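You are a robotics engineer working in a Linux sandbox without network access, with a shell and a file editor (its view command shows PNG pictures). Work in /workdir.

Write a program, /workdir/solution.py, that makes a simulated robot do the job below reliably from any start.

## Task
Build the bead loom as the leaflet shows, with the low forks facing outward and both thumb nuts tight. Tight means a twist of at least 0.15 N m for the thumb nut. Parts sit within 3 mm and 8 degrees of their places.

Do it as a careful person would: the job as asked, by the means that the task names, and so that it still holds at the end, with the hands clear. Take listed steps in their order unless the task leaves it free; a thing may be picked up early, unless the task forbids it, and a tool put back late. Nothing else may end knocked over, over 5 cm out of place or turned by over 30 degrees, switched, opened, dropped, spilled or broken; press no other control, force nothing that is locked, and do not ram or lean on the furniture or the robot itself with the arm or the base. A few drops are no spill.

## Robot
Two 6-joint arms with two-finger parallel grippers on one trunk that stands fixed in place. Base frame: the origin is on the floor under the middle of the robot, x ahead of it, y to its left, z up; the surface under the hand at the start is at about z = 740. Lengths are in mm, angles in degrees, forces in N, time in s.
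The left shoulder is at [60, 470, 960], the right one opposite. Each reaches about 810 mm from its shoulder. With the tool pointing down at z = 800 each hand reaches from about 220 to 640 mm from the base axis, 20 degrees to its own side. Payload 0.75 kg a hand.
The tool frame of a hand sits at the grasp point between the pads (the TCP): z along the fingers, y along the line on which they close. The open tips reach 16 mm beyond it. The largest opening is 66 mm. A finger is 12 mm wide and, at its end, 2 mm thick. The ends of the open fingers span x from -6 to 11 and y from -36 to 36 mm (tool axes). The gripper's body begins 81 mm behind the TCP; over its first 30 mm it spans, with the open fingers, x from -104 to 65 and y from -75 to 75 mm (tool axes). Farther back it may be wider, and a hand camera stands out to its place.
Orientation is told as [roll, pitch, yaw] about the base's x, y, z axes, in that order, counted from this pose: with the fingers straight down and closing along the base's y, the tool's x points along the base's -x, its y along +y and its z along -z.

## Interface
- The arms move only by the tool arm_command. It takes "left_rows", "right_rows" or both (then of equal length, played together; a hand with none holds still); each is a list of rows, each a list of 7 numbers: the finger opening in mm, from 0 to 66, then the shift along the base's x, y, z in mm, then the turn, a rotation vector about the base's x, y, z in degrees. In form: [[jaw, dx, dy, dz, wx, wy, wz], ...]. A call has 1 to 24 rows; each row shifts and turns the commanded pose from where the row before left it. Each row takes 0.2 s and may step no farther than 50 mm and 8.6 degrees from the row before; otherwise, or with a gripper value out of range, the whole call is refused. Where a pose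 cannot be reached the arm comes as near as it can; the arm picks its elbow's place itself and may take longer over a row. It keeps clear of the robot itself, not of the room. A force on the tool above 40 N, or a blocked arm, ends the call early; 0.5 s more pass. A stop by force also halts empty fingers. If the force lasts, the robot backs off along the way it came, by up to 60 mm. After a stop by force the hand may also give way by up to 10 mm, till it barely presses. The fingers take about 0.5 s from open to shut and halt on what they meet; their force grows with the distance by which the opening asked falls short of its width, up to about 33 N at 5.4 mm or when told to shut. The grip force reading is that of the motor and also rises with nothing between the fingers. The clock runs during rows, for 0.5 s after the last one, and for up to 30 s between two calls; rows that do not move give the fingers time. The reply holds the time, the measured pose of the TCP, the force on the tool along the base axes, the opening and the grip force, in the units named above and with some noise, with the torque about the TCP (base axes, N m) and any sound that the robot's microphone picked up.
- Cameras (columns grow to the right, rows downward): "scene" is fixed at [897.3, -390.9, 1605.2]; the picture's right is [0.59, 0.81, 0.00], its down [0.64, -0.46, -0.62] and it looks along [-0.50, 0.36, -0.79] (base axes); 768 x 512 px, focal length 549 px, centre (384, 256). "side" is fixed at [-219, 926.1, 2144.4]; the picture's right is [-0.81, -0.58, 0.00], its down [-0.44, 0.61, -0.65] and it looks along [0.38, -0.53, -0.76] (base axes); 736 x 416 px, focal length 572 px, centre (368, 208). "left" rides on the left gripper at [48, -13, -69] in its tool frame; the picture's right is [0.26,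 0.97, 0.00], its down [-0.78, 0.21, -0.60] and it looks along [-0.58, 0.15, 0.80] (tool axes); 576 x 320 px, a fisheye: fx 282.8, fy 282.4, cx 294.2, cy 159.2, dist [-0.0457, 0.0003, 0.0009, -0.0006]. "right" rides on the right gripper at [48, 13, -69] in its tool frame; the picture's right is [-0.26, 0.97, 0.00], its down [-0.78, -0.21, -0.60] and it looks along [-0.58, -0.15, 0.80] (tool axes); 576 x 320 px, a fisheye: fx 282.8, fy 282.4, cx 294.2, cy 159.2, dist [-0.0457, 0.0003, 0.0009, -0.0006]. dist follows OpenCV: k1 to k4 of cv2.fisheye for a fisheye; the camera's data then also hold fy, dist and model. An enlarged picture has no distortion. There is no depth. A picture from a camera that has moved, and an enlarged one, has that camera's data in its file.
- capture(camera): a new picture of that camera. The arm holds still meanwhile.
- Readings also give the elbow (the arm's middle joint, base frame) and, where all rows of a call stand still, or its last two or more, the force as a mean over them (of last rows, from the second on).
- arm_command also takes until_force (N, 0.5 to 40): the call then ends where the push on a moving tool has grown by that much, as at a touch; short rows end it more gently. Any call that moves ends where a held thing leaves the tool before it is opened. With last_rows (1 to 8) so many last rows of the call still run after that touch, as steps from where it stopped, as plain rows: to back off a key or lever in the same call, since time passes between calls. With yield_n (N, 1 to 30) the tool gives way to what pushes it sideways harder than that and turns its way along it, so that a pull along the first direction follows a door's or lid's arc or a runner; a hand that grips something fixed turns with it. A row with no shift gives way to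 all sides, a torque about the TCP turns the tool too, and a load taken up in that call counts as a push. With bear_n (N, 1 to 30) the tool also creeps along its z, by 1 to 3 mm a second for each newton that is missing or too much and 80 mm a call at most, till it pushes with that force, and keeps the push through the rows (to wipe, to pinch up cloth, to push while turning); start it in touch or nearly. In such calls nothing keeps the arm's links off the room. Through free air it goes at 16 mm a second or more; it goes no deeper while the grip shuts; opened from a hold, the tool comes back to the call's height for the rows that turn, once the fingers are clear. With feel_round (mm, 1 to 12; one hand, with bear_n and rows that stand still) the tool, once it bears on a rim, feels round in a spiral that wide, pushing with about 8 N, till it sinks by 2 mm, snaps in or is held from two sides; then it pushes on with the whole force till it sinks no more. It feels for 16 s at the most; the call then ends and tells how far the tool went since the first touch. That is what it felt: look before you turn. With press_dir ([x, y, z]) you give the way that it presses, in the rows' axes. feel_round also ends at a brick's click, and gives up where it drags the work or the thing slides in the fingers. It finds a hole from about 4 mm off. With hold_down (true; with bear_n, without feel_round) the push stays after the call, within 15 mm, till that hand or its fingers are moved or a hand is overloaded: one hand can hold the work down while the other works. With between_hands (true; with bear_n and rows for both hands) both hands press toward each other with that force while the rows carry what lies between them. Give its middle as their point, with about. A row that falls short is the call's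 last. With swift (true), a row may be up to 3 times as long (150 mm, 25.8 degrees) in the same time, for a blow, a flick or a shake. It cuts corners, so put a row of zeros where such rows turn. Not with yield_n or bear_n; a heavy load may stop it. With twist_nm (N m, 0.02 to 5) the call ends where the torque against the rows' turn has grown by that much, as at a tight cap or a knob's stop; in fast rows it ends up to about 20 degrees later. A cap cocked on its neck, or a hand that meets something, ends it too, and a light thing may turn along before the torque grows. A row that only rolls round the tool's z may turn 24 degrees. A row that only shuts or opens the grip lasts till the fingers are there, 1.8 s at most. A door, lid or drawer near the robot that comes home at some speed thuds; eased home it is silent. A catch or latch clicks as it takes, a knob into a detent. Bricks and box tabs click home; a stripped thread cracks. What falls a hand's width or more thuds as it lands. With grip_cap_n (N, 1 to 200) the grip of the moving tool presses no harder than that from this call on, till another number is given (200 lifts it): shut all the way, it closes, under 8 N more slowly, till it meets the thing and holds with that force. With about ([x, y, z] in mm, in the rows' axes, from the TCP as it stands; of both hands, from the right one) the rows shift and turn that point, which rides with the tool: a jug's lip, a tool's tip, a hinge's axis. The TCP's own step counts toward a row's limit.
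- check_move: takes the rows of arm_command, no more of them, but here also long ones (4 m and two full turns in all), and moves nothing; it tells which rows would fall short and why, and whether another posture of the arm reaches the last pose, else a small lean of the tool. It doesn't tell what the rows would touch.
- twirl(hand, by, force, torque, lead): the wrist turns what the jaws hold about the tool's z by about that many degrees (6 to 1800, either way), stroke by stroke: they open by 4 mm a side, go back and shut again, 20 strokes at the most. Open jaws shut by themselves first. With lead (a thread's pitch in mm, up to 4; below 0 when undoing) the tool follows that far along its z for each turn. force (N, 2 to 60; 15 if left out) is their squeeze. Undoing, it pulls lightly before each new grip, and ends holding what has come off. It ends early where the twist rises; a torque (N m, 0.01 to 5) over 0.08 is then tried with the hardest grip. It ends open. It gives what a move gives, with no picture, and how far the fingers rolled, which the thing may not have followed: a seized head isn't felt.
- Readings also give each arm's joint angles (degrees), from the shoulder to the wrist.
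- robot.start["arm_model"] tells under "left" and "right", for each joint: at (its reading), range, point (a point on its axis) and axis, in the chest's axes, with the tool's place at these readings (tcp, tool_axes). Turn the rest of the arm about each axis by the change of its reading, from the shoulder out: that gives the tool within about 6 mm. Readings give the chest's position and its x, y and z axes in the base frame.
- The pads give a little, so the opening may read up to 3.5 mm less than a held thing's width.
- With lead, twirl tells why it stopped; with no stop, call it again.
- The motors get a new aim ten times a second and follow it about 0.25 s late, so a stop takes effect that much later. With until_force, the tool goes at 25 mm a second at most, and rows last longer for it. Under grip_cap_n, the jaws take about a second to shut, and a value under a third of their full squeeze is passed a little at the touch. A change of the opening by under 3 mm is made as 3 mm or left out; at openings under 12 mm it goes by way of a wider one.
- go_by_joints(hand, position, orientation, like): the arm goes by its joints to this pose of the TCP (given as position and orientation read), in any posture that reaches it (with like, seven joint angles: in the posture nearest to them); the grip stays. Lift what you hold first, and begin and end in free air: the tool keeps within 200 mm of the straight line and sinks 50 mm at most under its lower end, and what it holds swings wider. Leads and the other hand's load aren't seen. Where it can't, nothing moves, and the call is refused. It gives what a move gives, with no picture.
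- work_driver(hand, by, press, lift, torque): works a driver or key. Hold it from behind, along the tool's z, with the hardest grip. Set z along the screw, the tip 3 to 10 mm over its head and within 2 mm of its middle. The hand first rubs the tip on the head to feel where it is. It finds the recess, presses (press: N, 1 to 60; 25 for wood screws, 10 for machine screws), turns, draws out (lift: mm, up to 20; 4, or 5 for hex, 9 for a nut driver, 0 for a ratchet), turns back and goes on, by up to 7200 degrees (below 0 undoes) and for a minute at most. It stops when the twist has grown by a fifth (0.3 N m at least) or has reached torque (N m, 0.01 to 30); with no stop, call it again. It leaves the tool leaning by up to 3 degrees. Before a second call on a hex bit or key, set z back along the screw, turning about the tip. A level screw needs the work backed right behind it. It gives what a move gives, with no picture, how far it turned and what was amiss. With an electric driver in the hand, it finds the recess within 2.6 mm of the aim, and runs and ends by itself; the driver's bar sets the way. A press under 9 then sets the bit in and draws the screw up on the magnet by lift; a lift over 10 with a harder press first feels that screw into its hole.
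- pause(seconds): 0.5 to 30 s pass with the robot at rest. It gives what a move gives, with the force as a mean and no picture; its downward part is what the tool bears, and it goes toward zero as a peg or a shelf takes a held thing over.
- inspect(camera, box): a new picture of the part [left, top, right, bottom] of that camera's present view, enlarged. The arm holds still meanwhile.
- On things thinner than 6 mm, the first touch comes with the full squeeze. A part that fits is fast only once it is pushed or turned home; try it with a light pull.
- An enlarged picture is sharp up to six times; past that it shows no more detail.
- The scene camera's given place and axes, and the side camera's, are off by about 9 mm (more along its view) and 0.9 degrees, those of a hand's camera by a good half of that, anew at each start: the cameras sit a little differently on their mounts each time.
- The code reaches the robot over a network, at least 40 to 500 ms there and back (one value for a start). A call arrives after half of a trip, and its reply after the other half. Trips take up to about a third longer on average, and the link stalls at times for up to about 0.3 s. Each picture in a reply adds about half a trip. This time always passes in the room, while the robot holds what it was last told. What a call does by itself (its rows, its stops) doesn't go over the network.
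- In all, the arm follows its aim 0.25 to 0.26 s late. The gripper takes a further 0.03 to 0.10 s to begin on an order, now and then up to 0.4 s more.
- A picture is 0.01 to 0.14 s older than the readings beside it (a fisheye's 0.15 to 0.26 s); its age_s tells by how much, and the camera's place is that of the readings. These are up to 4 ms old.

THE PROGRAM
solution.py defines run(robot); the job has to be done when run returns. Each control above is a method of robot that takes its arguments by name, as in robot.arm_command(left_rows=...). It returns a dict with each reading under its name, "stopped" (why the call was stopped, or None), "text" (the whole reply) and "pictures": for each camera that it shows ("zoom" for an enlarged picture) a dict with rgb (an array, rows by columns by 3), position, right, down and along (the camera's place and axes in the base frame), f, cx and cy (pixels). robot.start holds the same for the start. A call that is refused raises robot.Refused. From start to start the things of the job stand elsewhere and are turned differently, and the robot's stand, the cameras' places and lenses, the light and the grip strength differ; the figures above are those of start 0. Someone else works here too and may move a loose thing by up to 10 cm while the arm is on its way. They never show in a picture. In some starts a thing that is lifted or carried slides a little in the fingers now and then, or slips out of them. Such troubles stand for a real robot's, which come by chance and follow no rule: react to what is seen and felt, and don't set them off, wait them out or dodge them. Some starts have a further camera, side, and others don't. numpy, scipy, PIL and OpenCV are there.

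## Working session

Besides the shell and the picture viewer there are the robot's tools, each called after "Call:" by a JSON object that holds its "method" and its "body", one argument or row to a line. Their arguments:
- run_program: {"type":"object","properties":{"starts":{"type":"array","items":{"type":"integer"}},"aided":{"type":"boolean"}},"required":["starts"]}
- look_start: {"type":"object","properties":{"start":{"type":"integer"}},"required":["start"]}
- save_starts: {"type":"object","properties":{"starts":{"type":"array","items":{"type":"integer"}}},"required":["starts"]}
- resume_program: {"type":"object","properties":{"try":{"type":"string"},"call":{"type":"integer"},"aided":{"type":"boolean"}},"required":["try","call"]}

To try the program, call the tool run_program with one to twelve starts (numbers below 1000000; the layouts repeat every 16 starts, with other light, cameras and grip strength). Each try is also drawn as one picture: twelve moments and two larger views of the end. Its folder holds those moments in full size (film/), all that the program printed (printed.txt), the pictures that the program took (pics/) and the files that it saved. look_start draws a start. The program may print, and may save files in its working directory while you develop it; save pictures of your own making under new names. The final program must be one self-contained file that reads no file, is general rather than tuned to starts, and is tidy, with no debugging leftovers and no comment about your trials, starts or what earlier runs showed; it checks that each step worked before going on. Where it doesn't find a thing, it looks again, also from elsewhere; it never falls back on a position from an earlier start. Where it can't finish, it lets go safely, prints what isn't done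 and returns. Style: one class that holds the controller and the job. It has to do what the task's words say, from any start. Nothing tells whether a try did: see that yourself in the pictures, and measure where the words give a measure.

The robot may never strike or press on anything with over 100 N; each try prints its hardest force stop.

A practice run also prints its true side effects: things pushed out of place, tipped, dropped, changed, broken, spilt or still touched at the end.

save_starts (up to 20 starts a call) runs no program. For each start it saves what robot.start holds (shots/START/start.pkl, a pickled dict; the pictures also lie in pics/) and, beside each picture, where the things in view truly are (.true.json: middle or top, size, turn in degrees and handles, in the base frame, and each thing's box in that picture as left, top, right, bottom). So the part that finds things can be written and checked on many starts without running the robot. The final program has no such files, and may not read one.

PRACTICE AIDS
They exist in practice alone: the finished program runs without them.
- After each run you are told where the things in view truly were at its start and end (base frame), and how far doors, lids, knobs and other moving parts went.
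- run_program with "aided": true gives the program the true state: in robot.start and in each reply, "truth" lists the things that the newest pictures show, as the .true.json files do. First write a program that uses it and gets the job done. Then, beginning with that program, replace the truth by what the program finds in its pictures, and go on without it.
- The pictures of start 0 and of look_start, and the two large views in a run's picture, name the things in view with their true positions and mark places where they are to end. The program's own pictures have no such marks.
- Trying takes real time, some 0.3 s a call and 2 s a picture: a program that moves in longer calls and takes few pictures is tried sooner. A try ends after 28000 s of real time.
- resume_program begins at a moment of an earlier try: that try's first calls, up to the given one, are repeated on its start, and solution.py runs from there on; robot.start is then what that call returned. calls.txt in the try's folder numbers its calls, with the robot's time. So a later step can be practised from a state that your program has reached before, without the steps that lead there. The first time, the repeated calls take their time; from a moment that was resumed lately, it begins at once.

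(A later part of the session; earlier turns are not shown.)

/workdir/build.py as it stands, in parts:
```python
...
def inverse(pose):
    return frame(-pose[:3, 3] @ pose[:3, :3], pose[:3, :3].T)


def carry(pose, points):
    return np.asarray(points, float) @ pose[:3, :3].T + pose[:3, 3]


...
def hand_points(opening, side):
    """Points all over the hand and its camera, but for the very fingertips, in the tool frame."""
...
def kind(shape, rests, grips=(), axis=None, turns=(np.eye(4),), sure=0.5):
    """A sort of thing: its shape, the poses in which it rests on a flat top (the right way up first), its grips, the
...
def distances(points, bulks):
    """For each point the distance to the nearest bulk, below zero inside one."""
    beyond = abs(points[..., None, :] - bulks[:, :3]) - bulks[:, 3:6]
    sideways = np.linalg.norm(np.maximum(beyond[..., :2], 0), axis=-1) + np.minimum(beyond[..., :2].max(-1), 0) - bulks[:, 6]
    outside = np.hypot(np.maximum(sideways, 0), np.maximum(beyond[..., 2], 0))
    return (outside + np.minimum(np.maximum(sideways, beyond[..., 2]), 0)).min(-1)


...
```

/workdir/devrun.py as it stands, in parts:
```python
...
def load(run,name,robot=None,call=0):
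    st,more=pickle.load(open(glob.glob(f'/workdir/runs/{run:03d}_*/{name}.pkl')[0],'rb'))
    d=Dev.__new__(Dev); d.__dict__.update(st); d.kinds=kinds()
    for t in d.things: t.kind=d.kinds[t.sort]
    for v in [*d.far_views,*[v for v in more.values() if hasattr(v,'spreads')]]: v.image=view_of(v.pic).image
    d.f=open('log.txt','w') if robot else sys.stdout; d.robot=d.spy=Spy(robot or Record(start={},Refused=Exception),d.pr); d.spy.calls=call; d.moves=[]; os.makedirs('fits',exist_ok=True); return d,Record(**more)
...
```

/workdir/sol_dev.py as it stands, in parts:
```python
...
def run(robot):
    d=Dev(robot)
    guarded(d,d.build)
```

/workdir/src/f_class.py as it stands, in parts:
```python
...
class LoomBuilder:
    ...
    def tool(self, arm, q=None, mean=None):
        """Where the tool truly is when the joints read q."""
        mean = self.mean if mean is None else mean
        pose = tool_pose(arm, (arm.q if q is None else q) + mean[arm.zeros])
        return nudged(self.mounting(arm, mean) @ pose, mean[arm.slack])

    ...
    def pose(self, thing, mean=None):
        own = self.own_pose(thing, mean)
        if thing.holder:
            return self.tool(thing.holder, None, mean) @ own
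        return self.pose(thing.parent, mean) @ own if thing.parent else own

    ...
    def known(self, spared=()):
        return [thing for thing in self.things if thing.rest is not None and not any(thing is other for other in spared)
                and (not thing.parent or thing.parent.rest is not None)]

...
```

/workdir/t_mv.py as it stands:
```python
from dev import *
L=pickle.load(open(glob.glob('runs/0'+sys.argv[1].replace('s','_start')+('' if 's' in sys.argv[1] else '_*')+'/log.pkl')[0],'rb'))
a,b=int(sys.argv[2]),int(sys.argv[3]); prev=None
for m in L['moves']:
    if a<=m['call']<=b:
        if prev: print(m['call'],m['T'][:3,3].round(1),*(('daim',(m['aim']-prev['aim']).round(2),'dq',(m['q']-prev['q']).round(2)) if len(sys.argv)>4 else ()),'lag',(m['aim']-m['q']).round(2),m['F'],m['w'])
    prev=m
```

```bash
cd /workdir; for s in 20 26; do echo == $s; grep "PULL\|pulled\|MOVE\|REPORT" runs/042_start$s/log.txt | cut -c1-130 | head -32; n=$(grep -n REPORT runs/042_start$s/log.txt | head -1 | cut -d: -f1); sed -n "$((n-8)),$((n+8))p" runs/042_start$s/log.txt | cut -c1-150; done
```

```text
== 20
[60] MOVE thumb nut [ 403. -191.  740.] right lean 0 w 24 cost 3.1 to table [ 397. -300.  740.]
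[89] PULL left [-122.   80.   20.] [479.6  21.9 -92. ] -> [400.5 -52.5 -80.7]
[117]   pulled [469.6  16.7 -89.3]
[117] PULL left [-122.   80.   20.] [469.6  16.7 -89.3] -> [405.5 -45.3 -79.3]
[140]   pulled [466.6  13.9 -88.5]
[140] PULL left [-122.   80.   20.] [466.6  13.9 -88.5] -> [412.9 -55.4 -84. ]
[166]   pulled [464.3  12.1 -88. ]
[166] MOVE red spool [ 464. -245.  740.] right lean -9 w 33 cost 0.6 to seat [ -2. -62.  20.]
[209] MOVE teal spool [624. 136. 740.] left lean -27 w 33 cost 2.4 to seat [-68. -62.  20.]
[253] MOVE thumb nut [426. 372. 740.] left lean 0 w 24 cost 1.0 to seat [ -2. -62.  56.]
[416] MOVE thumb nut [ 396. -300.  740.] right lean 0 w 24 cost 3.3 to table [322.   0. 740.]
[450] MOVE thumb nut [322.   0. 740.] left lean 0 w 24 cost 0.0 to seat [-68. -62.  56.]
[618] MOVE bead cup [ 452. -489.  740.] right lean -9 w 42 cost 0.4 to seat [ 66. -60.  13.]
[653] MOVE upright [566. 352. 758.] left lean 9 w 12 cost 2.2 to seat [-122.   80.   20.]
[695] MOVE upright [596. 260. 758.] left lean -27 w 12 cost 9.0 to base [30. 15. 34.]
[724] MOVE upright [486.  -4. 774.] right lean -27 w 12 cost 2.5 to seat [122.  80.  20.]
[764] MOVE upright [634. 374. 758.] left lean 9 w 12 cost 1.3 to seat [-122.  -20.   20.]
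[803] MOVE upright [664. 283. 758.] left lean -36 w 12 cost 6.2 to seat [122. -20.  20.]
[839] MOVE warp roller [ 588. -224.  760.] right lean -10 w 22 cost 0.4 to seat [139.  30.  51.]
[878] MOVE warp roller [ 635. -312.  761.] right lean -20 w 22 cost 8.1 to base [30. 35. 31.]
[916] MOVE warp roller [504.   3. 771.] left lean -10 w 22 cost 2.0 to seat [-139.   30.   51.]
[932] REPORT Setback: the hand did not come to rest at its goal.
[936] MOVE warp roller [504.   4. 771.] left lean -10 w 22 cost 2.0 to seat [-139.   30.   51.]
[948] REPORT Setback: the hand did not come to rest at its goal.
[952] MOVE warp roller [504.   4. 771.] left lean -10 w 22 cost 2.0 to seat [-139.   30.   51.]
[963] REPORT Setback: the hand did not come to rest at its goal.
[967] MOVE warp roller [504.   4. 771.] left lean -10 w 22 cost 1.9 to seat [-139.   30.   51.]
[978] REPORT Setback: the hand did not come to rest at its goal.
[982] MOVE warp roller [504.   4. 771.] left lean -10 w 22 cost 1.9 to seat [-139.   30.   51.]
[994] REPORT Setback: the hand did not come to rest at its goal.
[998] MOVE warp roller [504.   4. 771.] left lean -10 w 22 cost 1.9 to seat [-139.   30.   51.]
[1009] REPORT Setback: the hand did not come to rest at its goal.
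[906]   settle 2.0 [1.32 3.7 ] rot [ 0.  -0.6  0.2] 11 calls
[910]   lower [2.27 3.38] F [-7.8 -7.1  7.6] 4 calls
[916]   fit185 pic105 base score 0.78 proof 0.78 n 226 sur 2.9 [ 0.3  0.5  0.3 -0.2 -0.  -0.2]
[916]   fit186 pic105 warp roller score 0.74 proof 0.64 n 163 sur 3.6 [-1.2  7.8 -0.4  0.  -0.1 -0. ]
[916] MOVE warp roller [504.   3. 771.] left lean -10 w 22 cost 2.0 to seat [-139.   30.   51.]
[922]   fit187 pic106 base score 0.65 proof 0.65 n 309 sur 2.3 [-0.2  0.6  0.6 -0.1  0.2 -0.2]
[922]   fit188 pic106 warp roller score 0.76 proof 0.66 n 148 sur 2.8 [-0.1  0.7 -0.3 -0.1  0.1 -0.1]
[932]   settle 0 [3.15 4.65] rot [-1.  -0.8  0.2] 9 calls
[932] REPORT Setback: the hand did not come to rest at its goal.
[936] MOVE warp roller [504.   4. 771.] left lean -10 w 22 cost 2.0 to seat [-139.   30.   51.]
[939]   fit189 pic107 base score 0.68 proof 0.68 n 334 sur 1.1 [-0.2  0.1  0.1 -0.1  0.1 -0.1]
[939]   fit190 pic107 warp roller score 0.75 proof 0.67 n 143 sur 1.3 [ 0.2  0.2 -0.2 -0.  -0.   0. ]
[948]   settle 0 [2.81 4.64] rot [-0.3 -0.1  0. ] 8 calls
[948] REPORT Setback: the hand did not come to rest at its goal.
[952] MOVE warp roller [504.   4. 771.] left lean -10 w 22 cost 2.0 to seat [-139.   30.   51.]
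[955]   fit191 pic108 base score 0.67 proof 0.67 n 341 sur 1.3 [-0.   0.3  0.1 -0.1 -0.1 -0.1]
[955]   fit192 pic108 warp roller score 0.79 proof 0.71 n 137 sur 0.7 [-0.  -0.1 -0.1  0.  -0.   0. ]
== 26
[61] MOVE thumb nut [304. -14. 740.] left lean 0 w 24 cost 3.1 to base [10. 75. 20.]
[93] PULL left [122.  80.  20.] [472.2  45.4  79.3] -> [364.1  80.7 104.2]
[133]   pulled [372.7  82.2 108.1]
[133] PULL left [122.  80.  20.] [372.7  82.2 108.1] -> [369.9 135.5  94.8]
[163]   pulled [371.4 130.9  95.3]
[163] MOVE teal spool [430. 434. 740.] left lean 0 w 33 cost 0.3 to seat [-68. -62.  20.]
[202] MOVE red spool [ 653. -129.  740.] right lean -36 w 33 cost 6.6 to seat [ -2. -62.  20.]
[247] MOVE thumb nut [296. 134. 760.] left lean 0 w 24 cost 0.2 to seat [-68. -62.  56.]
[398] MOVE thumb nut [398. 343. 740.] left lean 0 w 24 cost 0.0 to seat [ -2. -62.  56.]
[540] MOVE bead cup [ 315. -306.  740.] right lean -9 w 42 cost 4.1 to base [-70.  75.  20.]
[572] MOVE bead cup [317.  61. 760.] left lean 0 w 42 cost 0.1 to seat [ 66. -60.  13.]
[608] MOVE upright [508. 312. 758.] left lean -9 w 12 cost 0.6 to seat [-122.  -20.   20.]
[644] MOVE upright [536. 403. 759.] left lean 0 w 12 cost 0.4 to seat [122. -20.  20.]
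[679] MOVE upright [576. 290. 758.] left lean 0 w 12 cost 0.4 to seat [122.  80.  20.]
[714] MOVE upright [604. 382. 758.] left lean 0 w 12 cost 0.5 to seat [-122.   80.   20.]
[753] MOVE warp roller [ 480. -284.  761.] right lean 0 w 22 cost 0.3 to seat [-139.   30.   51.]
[790] MOVE warp roller [ 512. -189.  761.] right lean 0 w 22 cost 6.0 to table [ 358. -100.  751.]
[819] MOVE warp roller [ 358. -100.  751.] left lean 10 w 22 cost 1.9 to seat [139.  30.  51.]
[832] REPORT Setback: the hand did not come to rest at its goal.
[836] MOVE warp roller [ 358. -100.  751.] left lean 10 w 22 cost 1.9 to seat [139.  30.  51.]
[847] REPORT Setback: the hand did not come to rest at its goal.
[851] MOVE warp roller [ 358. -100.  751.] left lean 10 w 22 cost 1.9 to seat [139.  30.  51.]
[861] REPORT Setback: the hand did not come to rest at its goal.
[865] MOVE warp roller [ 358. -100.  751.] left lean 10 w 22 cost 1.9 to seat [139.  30.  51.]
[875] REPORT Setback: the hand did not come to rest at its goal.
[879] MOVE warp roller [ 358. -100.  751.] left lean 10 w 22 cost 1.9 to seat [139.  30.  51.]
[888] REPORT Setback: the hand did not come to rest at its goal.
[892] MOVE warp roller [ 358. -100.  751.] left lean 10 w 22 cost 1.9 to seat [139.  30.  51.]
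[903] REPORT Setback: the hand did not come to rest at its goal.
[907] MOVE warp roller [ 358. -100.  751.] left lean 10 w 22 cost 1.9 to seat [139.  30.  51.]
[918] REPORT Setback: the hand did not come to rest at its goal.
[922] MOVE warp roller [ 358. -100.  751.] left lean 10 w 22 cost 1.9 to seat [139.  30.  51.]
[804]   fit179 pic98 warp roller(held) score 0.71 proof 0.57 n 138 sur 1.2 [ 0.6  0.5 -1.1  1.3 -0.8  0.1]
[806]   fit180 pic99 warp roller(held) score 0.75 proof 0.61 n 137 sur 0.2 [ 0.  -0.  -0.2  0.1 -0.   0. ]
[811]   settle 2.0 [1.93 0.94] rot [-0.1  1.  -0.1] 4 calls
[813]   lower [ 0.91 -1.47] F [-6.3 -7.9  5.6] 2 calls
[819]   fit181 pic100 warp roller score 0.82 proof 0.56 n 139 sur 1.7 [-0.7 -0.1 -1.1  0.  -0.  -0.1]
[819] MOVE warp roller [ 358. -100.  751.] left lean 10 w 22 cost 1.9 to seat [139.  30.  51.]
[824]   fit182 pic101 warp roller score 0.84 proof 0.63 n 150 sur 2.2 [ 0.2  0.5 -1.4  0.1 -0.  -0. ]
[832]   settle 0 [0.63 5.48] rot [-0.2  0.6  0.1] 7 calls
[832] REPORT Setback: the hand did not come to rest at its goal.
[836] MOVE warp roller [ 358. -100.  751.] left lean 10 w 22 cost 1.9 to seat [139.  30.  51.]
[839]   fit183 pic102 warp roller score 0.82 proof 0.60 n 144 sur 0.5 [ 0.1  0.1 -0.1  0.  -0.  -0. ]
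[847]   settle 0 [0.25 5.39] rot [ 0.5  0.1 -0. ] 7 calls
[847] REPORT Setback: the hand did not come to rest at its goal.
[851] MOVE warp roller [ 358. -100.  751.] left lean 10 w 22 cost 1.9 to seat [139.  30.  51.]
[854]   fit184 pic103 warp roller score 0.82 proof 0.60 n 148 sur 1.2 [-0.1  0.2 -0.1  0.   0.  -0.1]
[861]   settle 0 [1.56 5.85] rot [-0.2 -1.1 -0.3] 6 calls
[861] REPORT Setback: the hand did not come to rest at its goal.
```

```bash
cd /workdir; python3 t_mv.py 42s26 824 833 x | cut -c1-220; echo; python3 t_mv.py 42s20 923 933 x | cut -c1-220; echo; python3 t_mv.py 42s20 102 117| cut -c1-170;  python3 t_mv.py 42s20 129 140| cut -c1-170
```

```text
825 [357.6 -98.  779.9] daim [ 0.69  3.74  3.26  0.01 -6.86 -0.  ] dq [ 0.61  3.84  2.13  0.02 -6.84 -0.08] lag [-0.17 -0.75 -0.21  0.19  0.    0.06] [0.4, -2.0, 2.1] 37.8
826 [356.9 -96.9 770. ] daim [ 0.    0.91  0.04  0.14 -0.75 -0.01] dq [-0.01  0.94 -0.01  0.06 -0.53  0.15] lag [-0.16 -0.78 -0.15  0.27 -0.22 -0.1 ] [-0.6, 1.5, 2.9] 37.8
827 [356.8 -98.  766.2] daim [ 0.    0.5  -0.02  0.13 -0.5  -0.12] dq [-0.02  0.25  0.39  0.29 -1.15 -0.02] lag [-0.15 -0.53 -0.57  0.12  0.42 -0.2 ] [1.4, -1.9, 3.3] 37.8
828 [357.  -97.8 764.7] daim [ 0.    0.33 -0.03  0.01 -0.15 -0.15] dq [-0.03  0.13  0.04  0.01 -0.17 -0.02] lag [-0.12 -0.33 -0.64  0.12  0.44 -0.32] [1.4, -4.0, 6.2] 37.8
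829 [356.9 -97.8 764.7] daim [ 0.    0.27 -0.03  0.07 -0.09 -0.17] dq [ 0.04  0.03 -0.07 -0.12  0.09  0.08] lag [-0.16 -0.09 -0.59  0.31  0.26 -0.57] [-6.1, 12.0, 6.8] 37.8
830 [357.  -97.9 764.7] daim [ 0.    0.27 -0.03  0.05 -0.1  -0.16] dq [-0.07 -0.01  0.04  0.25 -0.09 -0.47] lag [-0.09  0.19 -0.66  0.11  0.24 -0.26] [0.4, -1.7, 8.8] 38.0
831 [357.  -97.9 764.6] daim [ 0.    0.27 -0.03  0.06 -0.08  0.02] dq [-0.01  0.2  -0.44  0.04  0.46 -0.07] lag [-0.08  0.26 -0.25  0.12 -0.29 -0.17] [-7.0, 14.2, 10.3] 37.8
832 [356.8 -97.8 764.6] daim [-0.06 -0.79 -0.32 -0.01  0.71 -0.03] dq [-0.05  0.1  -0.26  0.25  0.36  0.01] lag [-0.1  -0.63 -0.31 -0.13  0.06 -0.21] [-5.4, 9.7, 2.5] 37.6
833 [356.7 -97.3 764.5] daim [ 0.14 -1.03  2.09 -0.09 -1.05  0.22] dq [-0.02 -0.43  0.97  0.03 -0.9  -0.06] lag [ 0.06 -1.23  0.8  -0.26 -0.09  0.07] [6.3, -13.3, 1.9] 37.4

923 [502.    6.1 800.9] daim [ 0.54  3.9   5.7  -0.48 -7.85  1.32] dq [ 0.57  2.16  5.28 -0.77 -8.02  1.07] lag [-0.45 -1.27  0.7   0.39 -0.59 -0.35] [1.4, -1.0, 1.7] 37.8
924 [501.4   5.8 793.6] daim [ 0.    0.87  0.24  0.02 -1.1   0.13] dq [-0.04  0.48  0.53  0.29 -1.16 -0.  ] lag [-0.41 -0.89  0.42  0.12 -0.53 -0.21] [0.9, -1.8, 1.8] 37.8
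925 [500.4   6.6 786.4] daim [ 0.    0.6   0.11 -0.08 -0.73  0.1 ] dq [ 0.01  0.32  0.81 -0.1  -1.13  0.11] lag [-0.42 -0.61 -0.28  0.14 -0.12 -0.23] [1.3, -1.2, 3.6] 37.8
926 [501.5   6.2 783.6] daim [ 0.    0.32  0.03 -0.11 -0.58  0.12] dq [-0.09  0.18  0.32  0.08 -1.   -0.08] lag [-0.33 -0.47 -0.57 -0.05  0.3  -0.03] [5.6, -7.3, 6.3] 37.8
927 [501.8   5.9 783.5] daim [ 0.    0.2   0.01  0.05 -0.25  0.05] dq [-0.02 -0.02  0.11  0.04 -0.29 -0.04] lag [-0.31 -0.25 -0.67 -0.04  0.33  0.05] [-0.5, -0.9, 7.1] 37.8
928 [501.9   5.9 783.5] daim [ 0.    0.2   0.01  0.07 -0.17  0.04] dq [ 0.    0.09 -0.2  -0.01  0.21 -0.01] lag [-0.31 -0.14 -0.45  0.04 -0.05  0.1 ] [-7.9, 9.0, 7.1] 37.8
929 [502.    5.8 783.4] daim [ 0.    0.2   0.01  0.09 -0.16  0.03] dq [ 0.01  0.06 -0.1  -0.05  0.05  0.13] lag [-0.33 -0.01 -0.34  0.17 -0.26 -0.  ] [-8.8, 9.7, 8.8] 37.8
930 [502.2   5.6 783.5] daim [ 0.    0.2   0.01  0.09 -0.14 -0.04] dq [-0.01 -0.01  0.02  0.03 -0.11 -0.03] lag [-0.32  0.2  -0.34  0.24 -0.29 -0.01] [-9.7, 10.7, 10.8] 37.8
931 [502.6   5.3 783.5] daim [ 0.    0.2   0.01  0.11 -0.08 -0.04] dq [-0.01  0.07 -0.11 -0.02 -0.04  0.09] lag [-0.31  0.32 -0.22  0.36 -0.33 -0.15] [-9.0, 10.4, 12.1] 37.8
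932 [504.1   4.4 783.6] daim [-0.02 -0.8  -0.35 -0.41  0.63  0.12] dq [-0.02  0.36 -0.72 -0.09  0.26  0.06] lag [-0.32 -0.83  0.15  0.04  0.04 -0.09] [3.0, -3.6, 2.8] 38.1
933 [504.5   4.4 783.5] daim [ 0.35 -0.4   0.8  -0.23 -0.35  0.52] dq [ 0.03 -0.12  0.34 -0.26 -0.48  0.46] lag [ 0.   -1.11  0.61  0.07  0.18 -0.04] [5.7, -5.9, 4.0] 37.4

102 [561.  140.1 771.7] lag [ 0.09 -0.72  0.35 -0.28 -0.95  0.86] [-3.3, 2.7, 2.3] 0.0
103 [561.7 139.4 771.3] lag [ 0.07 -0.47  0.23 -0.27 -0.72  0.81] [2.8, -2.0, 2.2] 0.0
104 [561.7 139.4 768.3] lag [ 0.04 -0.57  0.32 -0.17 -0.77  0.74] [0.2, -0.4, 2.2] 0.0
105 [561.8 139.7 767.1] lag [ 0.08 -0.41  0.27 -0.21 -0.87  0.9 ] [-5.0, 4.7, 3.9] 0.0
106 [562.2 139.7 766.4] lag [ 0.06 -0.2   0.18 -0.07 -0.83  0.81] [-8.5, 6.0, 6.1] 0.0
107 [563.3 139.5 765.1] lag [ 0.83 -1.12  0.79 -0.2  -0.3   0.96] [11.9, -5.7, 2.0] 0.0
108 [561.8 139.5 765.5] lag [ 2.37 -1.1   1.03  0.43 -0.62  0.8 ] [3.1, 4.2, 1.6] 0.0
109 [557.6 138.7 766.1] lag [ 3.01 -1.25  1.28  0.88 -0.27  0.92] [15.9, -4.1, 0.6] 0.0
110 [551.7 136.8 767.1] lag [ 3.51 -1.15  1.28  1.24 -0.2   0.58] [15.8, -2.8, 1.3] 0.0
111 [547.2 134.8 767.6] lag [ 4.28 -1.06  1.39  0.99 -0.16  1.19] [9.5, 2.6, 5.8] 0.0
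113 [545.3 133.6 768.9] lag [-0.14 -0.25  0.    0.01 -0.08  0.43] [-2.1, 1.4, 4.7] 0.0
114 [545.5 133.5 770.9] lag [-0.13 -2.3  -0.12 -0.02 -0.21  0.43] [8.1, -6.3, -4.3] 0.0
115 [544.4 134.2 819.8] lag [-0.12 -2.01 -0.75 -0.05 -0.19  0.47] [-0.5, 1.0, -3.8] 0.0
116 [545.4 132.8 823.5] lag [-0.1  -1.81 -0.44 -0.32 -0.32  0.57] [7.4, -6.1, -3.3] 65.9
129 [545.4 138.9 769.3] lag [-0.25 -0.54  0.02 -0.39 -0.77  0.54] [-7.7, 4.6, 3.4] 0.0
130 [546.2 138.3 767.9] lag [-0.29 -0.46  0.04 -0.25 -0.57  0.41] [-2.9, 1.7, 3.0] 0.0
131 [547.2 138.4 766.4] lag [ 0.54 -0.7   0.44 -0.4   0.08  1.02] [10.0, -5.3, 3.1] 0.0
132 [547.1 138.2 766.4] lag [ 2.   -0.56  0.53  0.66  0.25  0.63] [11.7, -3.7, 5.2] 0.0
133 [547.1 138.1 766.4] lag [ 3.61 -0.63  0.49  1.27  0.47  0.49] [13.4, 2.1, 5.0] 0.0
134 [542.  133.3 767.7] lag [ 4.65 -0.56  0.6   1.49 -0.07  0.55] [11.8, 5.0, 6.1] 0.0
136 [541.1 132.8 768.2] lag [-0.   -0.31  0.2  -0.21 -0.23  0.4 ] [-7.8, 5.9, 4.7] 0.0
137 [540.6 133.7 768.5] lag [ 0.03 -2.54  0.21 -0.17 -0.28  0.47] [0.4, -0.4, -3.3] 0.0
138 [542.7 131.6 819.8] lag [ 0.05 -2.95  0.92 -0.25 -1.04  1.05] [0.0, -0.5, -4.1] 0.0
139 [543.4 131.  822.8] lag [ 0.05 -2.72  1.05 -0.3  -1.12  0.95] [4.3, -1.7, -4.4] 65.9
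```

```bash
cd /workdir; python3 - <<'EOF'
import re
s=open('devrun.py').read()
s=s.replace("glob.glob(f'/workdir/runs/{run:03d}_*/{name}.pkl')[0]","glob.glob('/workdir/runs/'+(f'{run:03d}_*' if type(run) is int else '0'+run.replace('s','_start'))+f'/{name}.pkl')[0]")
open('devrun.py','w').write(s)
EOF
cat > t_clear.py <<'EOF'
from devrun import *
d,_=load(sys.argv[1],sys.argv[2])
for a in d.arms:
    T=d.tool(a)
    if T[2,3]>900: continue
    print(a.name,T[:3,3].round(1),'z',T[:3,2].round(2),'x',T[:3,0].round(2),'open',a.opening)
    hp=hand_points(round(a.opening),a.side); P=carry(T,hp)
    for t in d.known():
        D=distances(carry(inverse(d.pose(t)),P),t.kind.shape.bulks)
        if D.min()<25: print('  ',t.name,d.pose(t)[:3,3].round(),D.min().round(1),hp[D.argmin()].round())
EOF
python3 t_clear.py 42s26 sb_832; python3 t_clear.py 42s20 sb_932; grep -h -A6 "MOVE warp roller.* 751\.\]\|MOVE warp roller.* 771\.\]" runs/04[12]_start{18,19,21,22,23,24,25,27}/log.txt | grep "MOVE\|settle 0" | cut -c1-120
```

```text
left [356.8 -97.8 764.6] z [ 0.17 -0.31 -0.94] x [-0.54 -0.82  0.17] open 37.6
   upright [418.  22. 760.] 12.0 [-104.   -8.  -84.]
   upright [319.   8. 761.] 11.4 [-26.  46. -66.]
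   warp roller [ 358. -100.  751.] 5.7 [-3. 19. 13.]
   warp roller [371.  -1. 791.] 18.7 [-27.  46. -59.]
left [504.1   4.4 783.6] z [ 0.3  -0.21 -0.93] x [-0.86 -0.48 -0.17] open 38.1
   base [473.  28. 740.] 3.0 [ 8. 22. 13.]
   red spool [411.  35. 760.] 23.3 [ 30.  46. -53.]
   thumb nut [411.  35. 796.] 21.4 [ 30.  46. -53.]
   warp roller [504.   4. 771.] 2.2 [ 8. 19. 12.]
[993] MOVE warp roller [360.  77. 771.] left lean 0 w 22 cost 0.3 to seat [139.  30.  51.]
[1005]   settle 0 [ 0.81 -1.31] rot [-0.1  0.1  0.4] 5 calls
```

```bash
cd /workdir; for r in 042_start24 042_start27 041_start19 041_start23; do for n in $(grep -n "REPORT Setback: the \(grip\|hand\|thumb\)" runs/$r/log.txt | cut -d: -f1); do echo == $r; sed -n "$((n-4)),$((n+1))p" runs/$r/log.txt | cut -c1-140; done; done
```

```text
== 042_start24
[605]   fit135 pic78 thumb nut score 0.79 proof 0.79 n 78 sur 0.3 [-0.1  0.   0.2 -0.   0.  -0. ]
[609]   stroke 270.0 True q6 -134 M 0.15 w 22.4 g 29.3 off [ 1.9  2.  15.8] z 57.4
[612]   fit136 pic79 base score 0.89 proof 0.89 n 119 sur 0.6 [-0.2  1.   0.  -0.  -0.   0.4]
[612]   fit137 pic79 thumb nut score 0.79 proof 0.79 n 80 sur 0.1 [ 0.   0.   0.1  0.  -0.   0. ]
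[621] REPORT Setback: the grip on the thumb nut missed.
[628]   fit138 pic80 base score 0.87 proof 0.87 n 187 sur 0.7 [ 0.2  0.3 -0.1  0.1  0.1  0.1]
== 042_start24
[1090]   fit230 pic126 spring bar(held) score 0.57 proof 0.57 n 138 sur 1.8 [-1.7  0.6  0.5 -1.1 -0.8 -0.4]
[1092]   fit231 pic127 base score 0.72 proof 0.70 n 97 sur 1.3 [ 0.2 -0.   0.3 -0.   0.1 -0.1]
[1092]   fit232 pic127 spring bar(held) score 0.57 proof 0.57 n 137 sur 4.0 [ 0.4  0.2  1.3 -0.3 -0.3  0.6]
[1100]   settle 2.0 [1.65 6.81] rot [ 0.1 -0.4  0. ] 7 calls
[1100] REPORT Setback: the hand did not come to rest at its goal.
[1109]   lower [ 2.32 23.6 ] F [ -6.8 -10.8   8.7] 6 calls
== 042_start27
[245]   fit73 pic41 thumb nut score 0.89 proof 0.89 n 78 sur 0.4 [0.1 0.  0.2 0.  0.1 0. ]
[253]   stroke 270.0 True q6 135 M 0.14 w 22.4 g 27.9 off [ 2.6  0.3 15.8] z 58.7
[256]   fit74 pic42 base score 0.87 proof 0.87 n 120 sur 1.1 [ 0.1  0.  -0.2 -0.  -0.  -0.2]
[256]   fit75 pic42 thumb nut score 0.88 proof 0.88 n 81 sur 0.3 [-0.  -0.  -0.3 -0.1 -0.  -0. ]
[257] REPORT Setback: the grip on the thumb nut missed.
[264]   fit76 pic43 base score 0.85 proof 0.85 n 245 sur 0.9 [ 0.3 -0.3 -0.1 -0.1 -0.1 -0.1]
== 042_start27
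[458]   fit113 pic61 thumb nut score 0.88 proof 0.88 n 83 sur 0.7 [ 0.2 -0.2  0.1  0.   0.   0. ]
[461]   stroke 270.0 True q6 135 M 0.1 w 22.6 g 27.2 off [ 3.9  1.6 16. ] z 57.7
[464]   fit114 pic62 base score 0.91 proof 0.75 n 82 sur 0.7 [-1.3 -1.3  0.1  0.  -0.   0. ]
[464]   fit115 pic62 thumb nut score 0.86 proof 0.86 n 82 sur 0.4 [ 0.  -0.1 -0.  -0.2 -0.   0. ]
[465] REPORT Setback: the grip on the thumb nut missed.
[472]   fit116 pic63 base score 0.82 proof 0.82 n 174 sur 0.8 [ 0.6 -0.2 -0.2 -0.1 -0.   0.3]
== 041_start19
[251]   fit79 pic43 thumb nut score 0.88 n 79 sur 0.2 [ 0.   0.  -0.1  0.1 -0.   0. ]
[254]   stroke 270.0 True q6 135 M 0.14 w 22.4 g 32.8 off [ 2.1  0.  14.6] z 58.7
[257]   fit80 pic44 base score 0.86 n 189 sur 0.5 [-0.1  0.2 -0.1  0.  -0.  -0. ]
[257]   fit81 pic44 thumb nut score 0.84 n 82 sur 0.3 [ 0.1  0.  -0.   0.1 -0.1  0. ]
[258] REPORT Setback: the grip on the thumb nut missed.
[265]   fit82 pic45 base score 0.86 n 187 sur 0.7 [ 0.6 -0.3 -0.1  0.   0.1  0. ]
== 041_start23
[493]   fit110 pic67 thumb nut score 0.85 n 83 sur 0.3 [-0.1 -0.1  0.1 -0.  -0.   0. ]
[497]   stroke 270.0 True q6 -134 M 0.19 w 22.4 g 32.6 off [ 1.5  3.2 14.2] z 58.6
[500]   fit111 pic68 base score 0.97 n 59 sur 1.0 [ 1.   1.8  0.   0.  -0.  -0.8]
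[500]   fit112 pic68 thumb nut score 0.86 n 82 sur 0.1 [ 0.   0.  -0.   0.  -0.1 -0. ]
[509] REPORT Setback: the grip on the thumb nut missed.
[516]   fit113 pic69 base score 0.89 n 231 sur 0.4 [ 0.2 -0.4  0.1 -0.   0.  -0.1]
== 041_start23
[584]   stroke 14 True q6 -113 M 0.49 w 22.4 g 33.5 off [ 4.  -0.  16.7] z 56.7
[588]   stroke 14 True q6 -112 M 0.52 w 22.4 g 33.2 off [ 2.9  0.3 16.6] z 56.7
[592]   stroke 14 True q6 -111 M 0.49 w 22.4 g 33.2 off [ 2.8  0.2 16.8] z 56.7
[596]   stroke 14 True q6 -110 M 0.51 w 22.4 g 33.4 off [ 1.7  0.4 16.8] z 56.7
[600] REPORT Setback: the thumb nut has left the fingers.
[609]   fit125 pic75 base score 0.89 n 235 sur 0.7 [ 0.5  0.2  0.2 -0.   0.   0.1]
```

```bash
cd /workdir; python3 t_mv.py 42s24 609 622 | cut -c1-170; echo; python3 t_mv.py 42s27 252 258 | cut -c1-170; echo; python3 t_mv.py 42s27 460 466| cut -c1-170; echo;  python3 t_mv.py 41s23 497 510| cut -c1-170; echo;  python3 t_mv.py 41s23 595 601| cut -c1-170; echo; python3 t_mv.py 42s24 1092 1101| cut -c1-170; python3 t_clear.py 42s24 sb_1100; python3 t_clear.py 42s24 sb_621;  python3 t_clear.py 42s27 sb_257
```

```text
609 [448.2 111.5 813.3] lag [-0.   -1.88  0.2   0.24 -0.81 -0.54] [4.7, -5.9, 0.3] 22.4
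610 [449.7 111.1 812.3] lag [ 0.   -1.78 -0.19  0.48  0.12 -0.35] [7.4, -7.0, -1.8] 42.5
611 [448.8 112.4 811.3] lag [-0.12 -1.73 -0.49 -0.13  0.11  0.7 ] [0.8, -1.0, -2.1] 42.5
613 [450.9 113.3 817. ] lag [-0.15 -2.11 -1.01 -0.15  0.39 -0.2 ] [-0.4, -0.8, -4.8] 42.5
614 [451.7 113.5 817.9] lag [-0.04 -1.91 -0.89 -0.24  0.31  0.13] [2.1, -1.5, -3.9] 42.5
615 [451.3 113.9 818.6] lag [-0.02 -1.73 -0.7  -0.12 -0.03  0.44] [-2.5, 2.4, -3.2] 42.5
616 [451.5 112.7 818.7] lag [-0.01 -1.6  -0.5  -0.18 -0.    0.72] [1.6, -2.8, -2.1] 42.5
617 [451.5 112.5 818.8] lag [-0.01 -1.4  -0.44 -0.21  0.13  0.54] [-0.3, 0.6, -0.7] 42.5
618 [451.6 112.3 818.3] lag [-0.01 -1.22 -0.49 -0.2   0.47  0.42] [6.5, -5.9, -1.5] 42.5
619 [450.8 113.1 817.9] lag [ 0.01 -1.11 -0.38 -0.26  0.28  0.41] [0.6, -1.0, -1.1] 42.5
620 [451.4 112.7 817.9] lag [ 0.03 -0.87 -0.4  -0.27  0.54  0.36] [2.2, -3.2, 0.8] 42.5
621 [452.  111.7 818.2] lag [-0.02 -1.68 -0.73 -0.21  0.31  0.46] [2.8, -2.6, -3.2] 42.5
622 [449.  114.6 817.7] lag [ 0.08 -2.18  0.06 -0.22  0.15  0.58] [9.6, -9.9, -2.4] 42.5

253 [ 406.8 -113.7  814.7] lag [ 0.1  -1.    0.57  0.08 -0.96  0.67] [5.6, 5.3, 5.7] 22.4
254 [ 407.1 -113.5  812.9] lag [ 0.09 -1.04  0.25  0.16 -0.31 -0.1 ] [4.4, 2.4, 1.0] 42.4
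255 [ 403.2 -111.6  812.6] lag [-0.01 -1.07  0.28  0.22 -0.67 -0.8 ] [-1.7, -2.9, 0.8] 42.4
257 [ 402.4 -110.4  812.9] lag [-0.13 -1.02  0.24  0.07 -0.51 -0.45] [-0.4, -0.5, 0.8] 26.6
258 [ 402.3 -110.4  813. ] lag [-0.04 -1.34  0.87  0.07 -0.52 -0.25] [8.6, 9.2, 0.9] 26.4

461 [ 336.1 -105.8  813.9] lag [ 0.16 -1.26 -0.37  0.04 -0.13  0.12] [0.6, -1.7, 0.9] 22.6
462 [ 336.8 -103.9  813.4] lag [ 0.15 -1.2  -0.55 -0.13  0.69  0.09] [3.9, 6.0, -0.3] 41.4
463 [ 333.9 -103.7  813.6] lag [ 0.1  -1.2  -0.49  0.33  0.19 -0.72] [0.0, -1.0, -0.5] 41.4
465 [ 333.4 -102.8  813.8] lag [ 0.04 -1.17 -0.5   0.17  0.31 -0.59] [0.1, 0.0, 0.0] 26.2
466 [ 333.2 -102.9  813.9] lag [-0.07 -1.69  0.48  0.17  0.29 -0.41] [7.3, 9.7, -1.2] 26.2

497 [325.5  -1.2 813. ] lag [ 0.14 -1.71  0.48 -0.17 -1.28 -0.68] [4.1, -9.4, 2.0] 22.4
498 [325.9  -2.  813.9] lag [ 0.17 -1.63  0.5  -0.23 -1.12 -0.25] [-2.2, 2.9, -1.2] 41.5
499 [325.1   0.4 810.3] lag [-0.23 -1.51 -0.57 -0.01 -0.43  0.08] [-0.1, 0.1, -2.3] 41.5
501 [329.6  -1.5 823.3] lag [-0.23 -1.88 -0.51  0.02 -0.49 -0.4 ] [-0.3, -2.2, -3.2] 41.5
502 [330.2  -1.4 825.4] lag [-0.17 -1.68 -0.32  0.01 -0.78 -0.29] [-2.4, 2.9, -3.1] 41.5
503 [330.6  -2.7 825.7] lag [-0.2  -1.57 -0.05  0.15 -0.5  -0.09] [2.6, -5.6, -2.3] 41.5
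504 [329.   -1.5 826. ] lag [-0.13 -1.35  0.   -0.17 -0.62  0.11] [-1.5, 0.3, -0.6] 41.5
505 [328.7  -1.3 824.5] lag [-0.15 -1.24 -0.12 -0.21 -0.31  0.2 ] [2.3, -3.5, -1.1] 41.5
506 [328.6  -0.9 824.6] lag [-0.17 -1.04 -0.09 -0.22 -0.36  0.33] [2.2, -3.8, 0.5] 41.5
507 [330.3  -0.4 824.6] lag [-0.11 -0.92  0.07  0.07 -0.38  0.37] [-1.3, 1.7, 1.0] 41.5
508 [330.1  -0.  824.6] lag [-0.11 -0.79  0.21  0.3  -0.58  0.31] [1.2, -3.0, 1.0] 41.5
509 [329.3  -0.8 824.4] lag [-0.2  -1.58 -0.06 -0.15 -0.35 -0.14] [2.5, -5.5, -1.2] 41.5
510 [327.2   3.3 821.6] lag [ 0.06 -1.95  0.06 -0.2  -0.11  0.31] [7.1, -13.9, -3.2] 41.5

595 [321.7  -3.3 813.4] lag [ 0.   -0.69 -0.44  0.02 -0.16  0.54] [-1.1, -3.3, 5.1] 22.8
596 [322.4  -2.6 813.4] lag [ 0.07 -0.74 -0.35 -0.02 -0.16  1.51] [-5.4, -11.1, 2.2] 22.4
597 [322.1  -2.1 812.5] lag [ 0.04 -0.71 -0.58 -0.06  0.25  0.18] [-2.0, -5.5, 1.1] 32.5
598 [320.9  -1.7 812.6] lag [-0.03 -0.77 -0.44 -0.25  0.02  0.4 ] [-1.4, -4.9, 1.3] 32.5
599 [320.6  -1.3 812.9] lag [-0.07 -0.79 -0.34 -0.27 -0.06  0.06] [-1.6, -3.2, 2.5] 27.4
600 [317.4  -0.2 813. ] lag [-0.39 -0.63 -0.64 -0.32 -0.05  0.85] [-1.5, -2.3, 2.9] 26.9

1093 [354.2  74.7 782.2] lag [-0.35 -0.68 -0.66  0.14 -0.29  0.25] [0.0, -0.3, 1.6] 11.6
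1094 [355.1  76.6 781. ] lag [-0.34 -0.38 -0.79 -0.19  0.07  0.3 ] [-1.7, -1.9, 1.9] 11.6
1095 [355.9  75.9 777.7] lag [-0.29 -0.35 -0.76 -0.33  0.1   0.43] [-1.2, -1.7, 3.8] 11.6
1096 [356.4  76.4 777.6] lag [-0.3  -0.19 -0.7  -0.32  0.18  0.43] [-1.5, 0.8, 6.0] 11.6
1097 [356.5  76.4 777.5] lag [-0.34  0.02 -0.72 -0.21  0.28  0.36] [-0.5, 1.8, 7.5] 11.6
1098 [356.4  76.4 777.5] lag [-0.35  0.24 -0.73 -0.25  0.34  0.39] [-4.9, -8.2, 6.2] 11.6
1099 [356.5  76.5 777.4] lag [-0.33  0.34 -0.49 -0.41  0.18  0.53] [-1.3, -0.8, 9.5] 11.6
1100 [356.6  76.5 777.6] lag [-0.33 -0.32 -0.8  -0.15  0.14  0.31] [-0.5, -0.2, 4.9] 11.6
1101 [356.   74.8 777.9] lag [-0.28 -2.21 -1.14 -0.24  0.05 -0.02] [-0.2, 0.8, -4.8] 11.6
right [356.6  76.5 777.6] z [ 0.24  0.2  -0.95] x [-0.57  0.82  0.03] open 11.6
   base [389. 109. 740.] 2.5 [-3. -9. 13.]
   upright [320. -20. 760.] 9.7 [-24. -61. -81.]
   upright [420. -11. 760.] 23.6 [-104.    8.  -84.]
   spring bar [357.  77. 773.] 0.7 [10. -7.  6.]
   spring bar [369.  -2. 827.] 15.2 [-24. -61. -81.]
left [452.  111.7 818.2] z [-0.    0.02 -1.  ] x [ 0.03 -1.   -0.02] open 42.5
   base [388. 108. 740.] 16.4 [-3. 21. 13.]
   red spool [450. 112. 760.] 10.0 [-3. 21. 13.]
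   thumb nut [450. 112. 797.] 7.4 [-3. 21. 13.]
right [ 402.4 -110.4  812.9] z [-0.01 -0.06 -1.  ] x [ 1.    0.04 -0.02] open 26.6
   base [417. -51. 740.] 10.5 [ 8. 14. 12.]
   red spool [ 406. -112.  760.] 3.3 [  8. -16.  13.]
   thumb nut [ 407. -112.  798.] 1.5 [ 8. 14. 12.]
```

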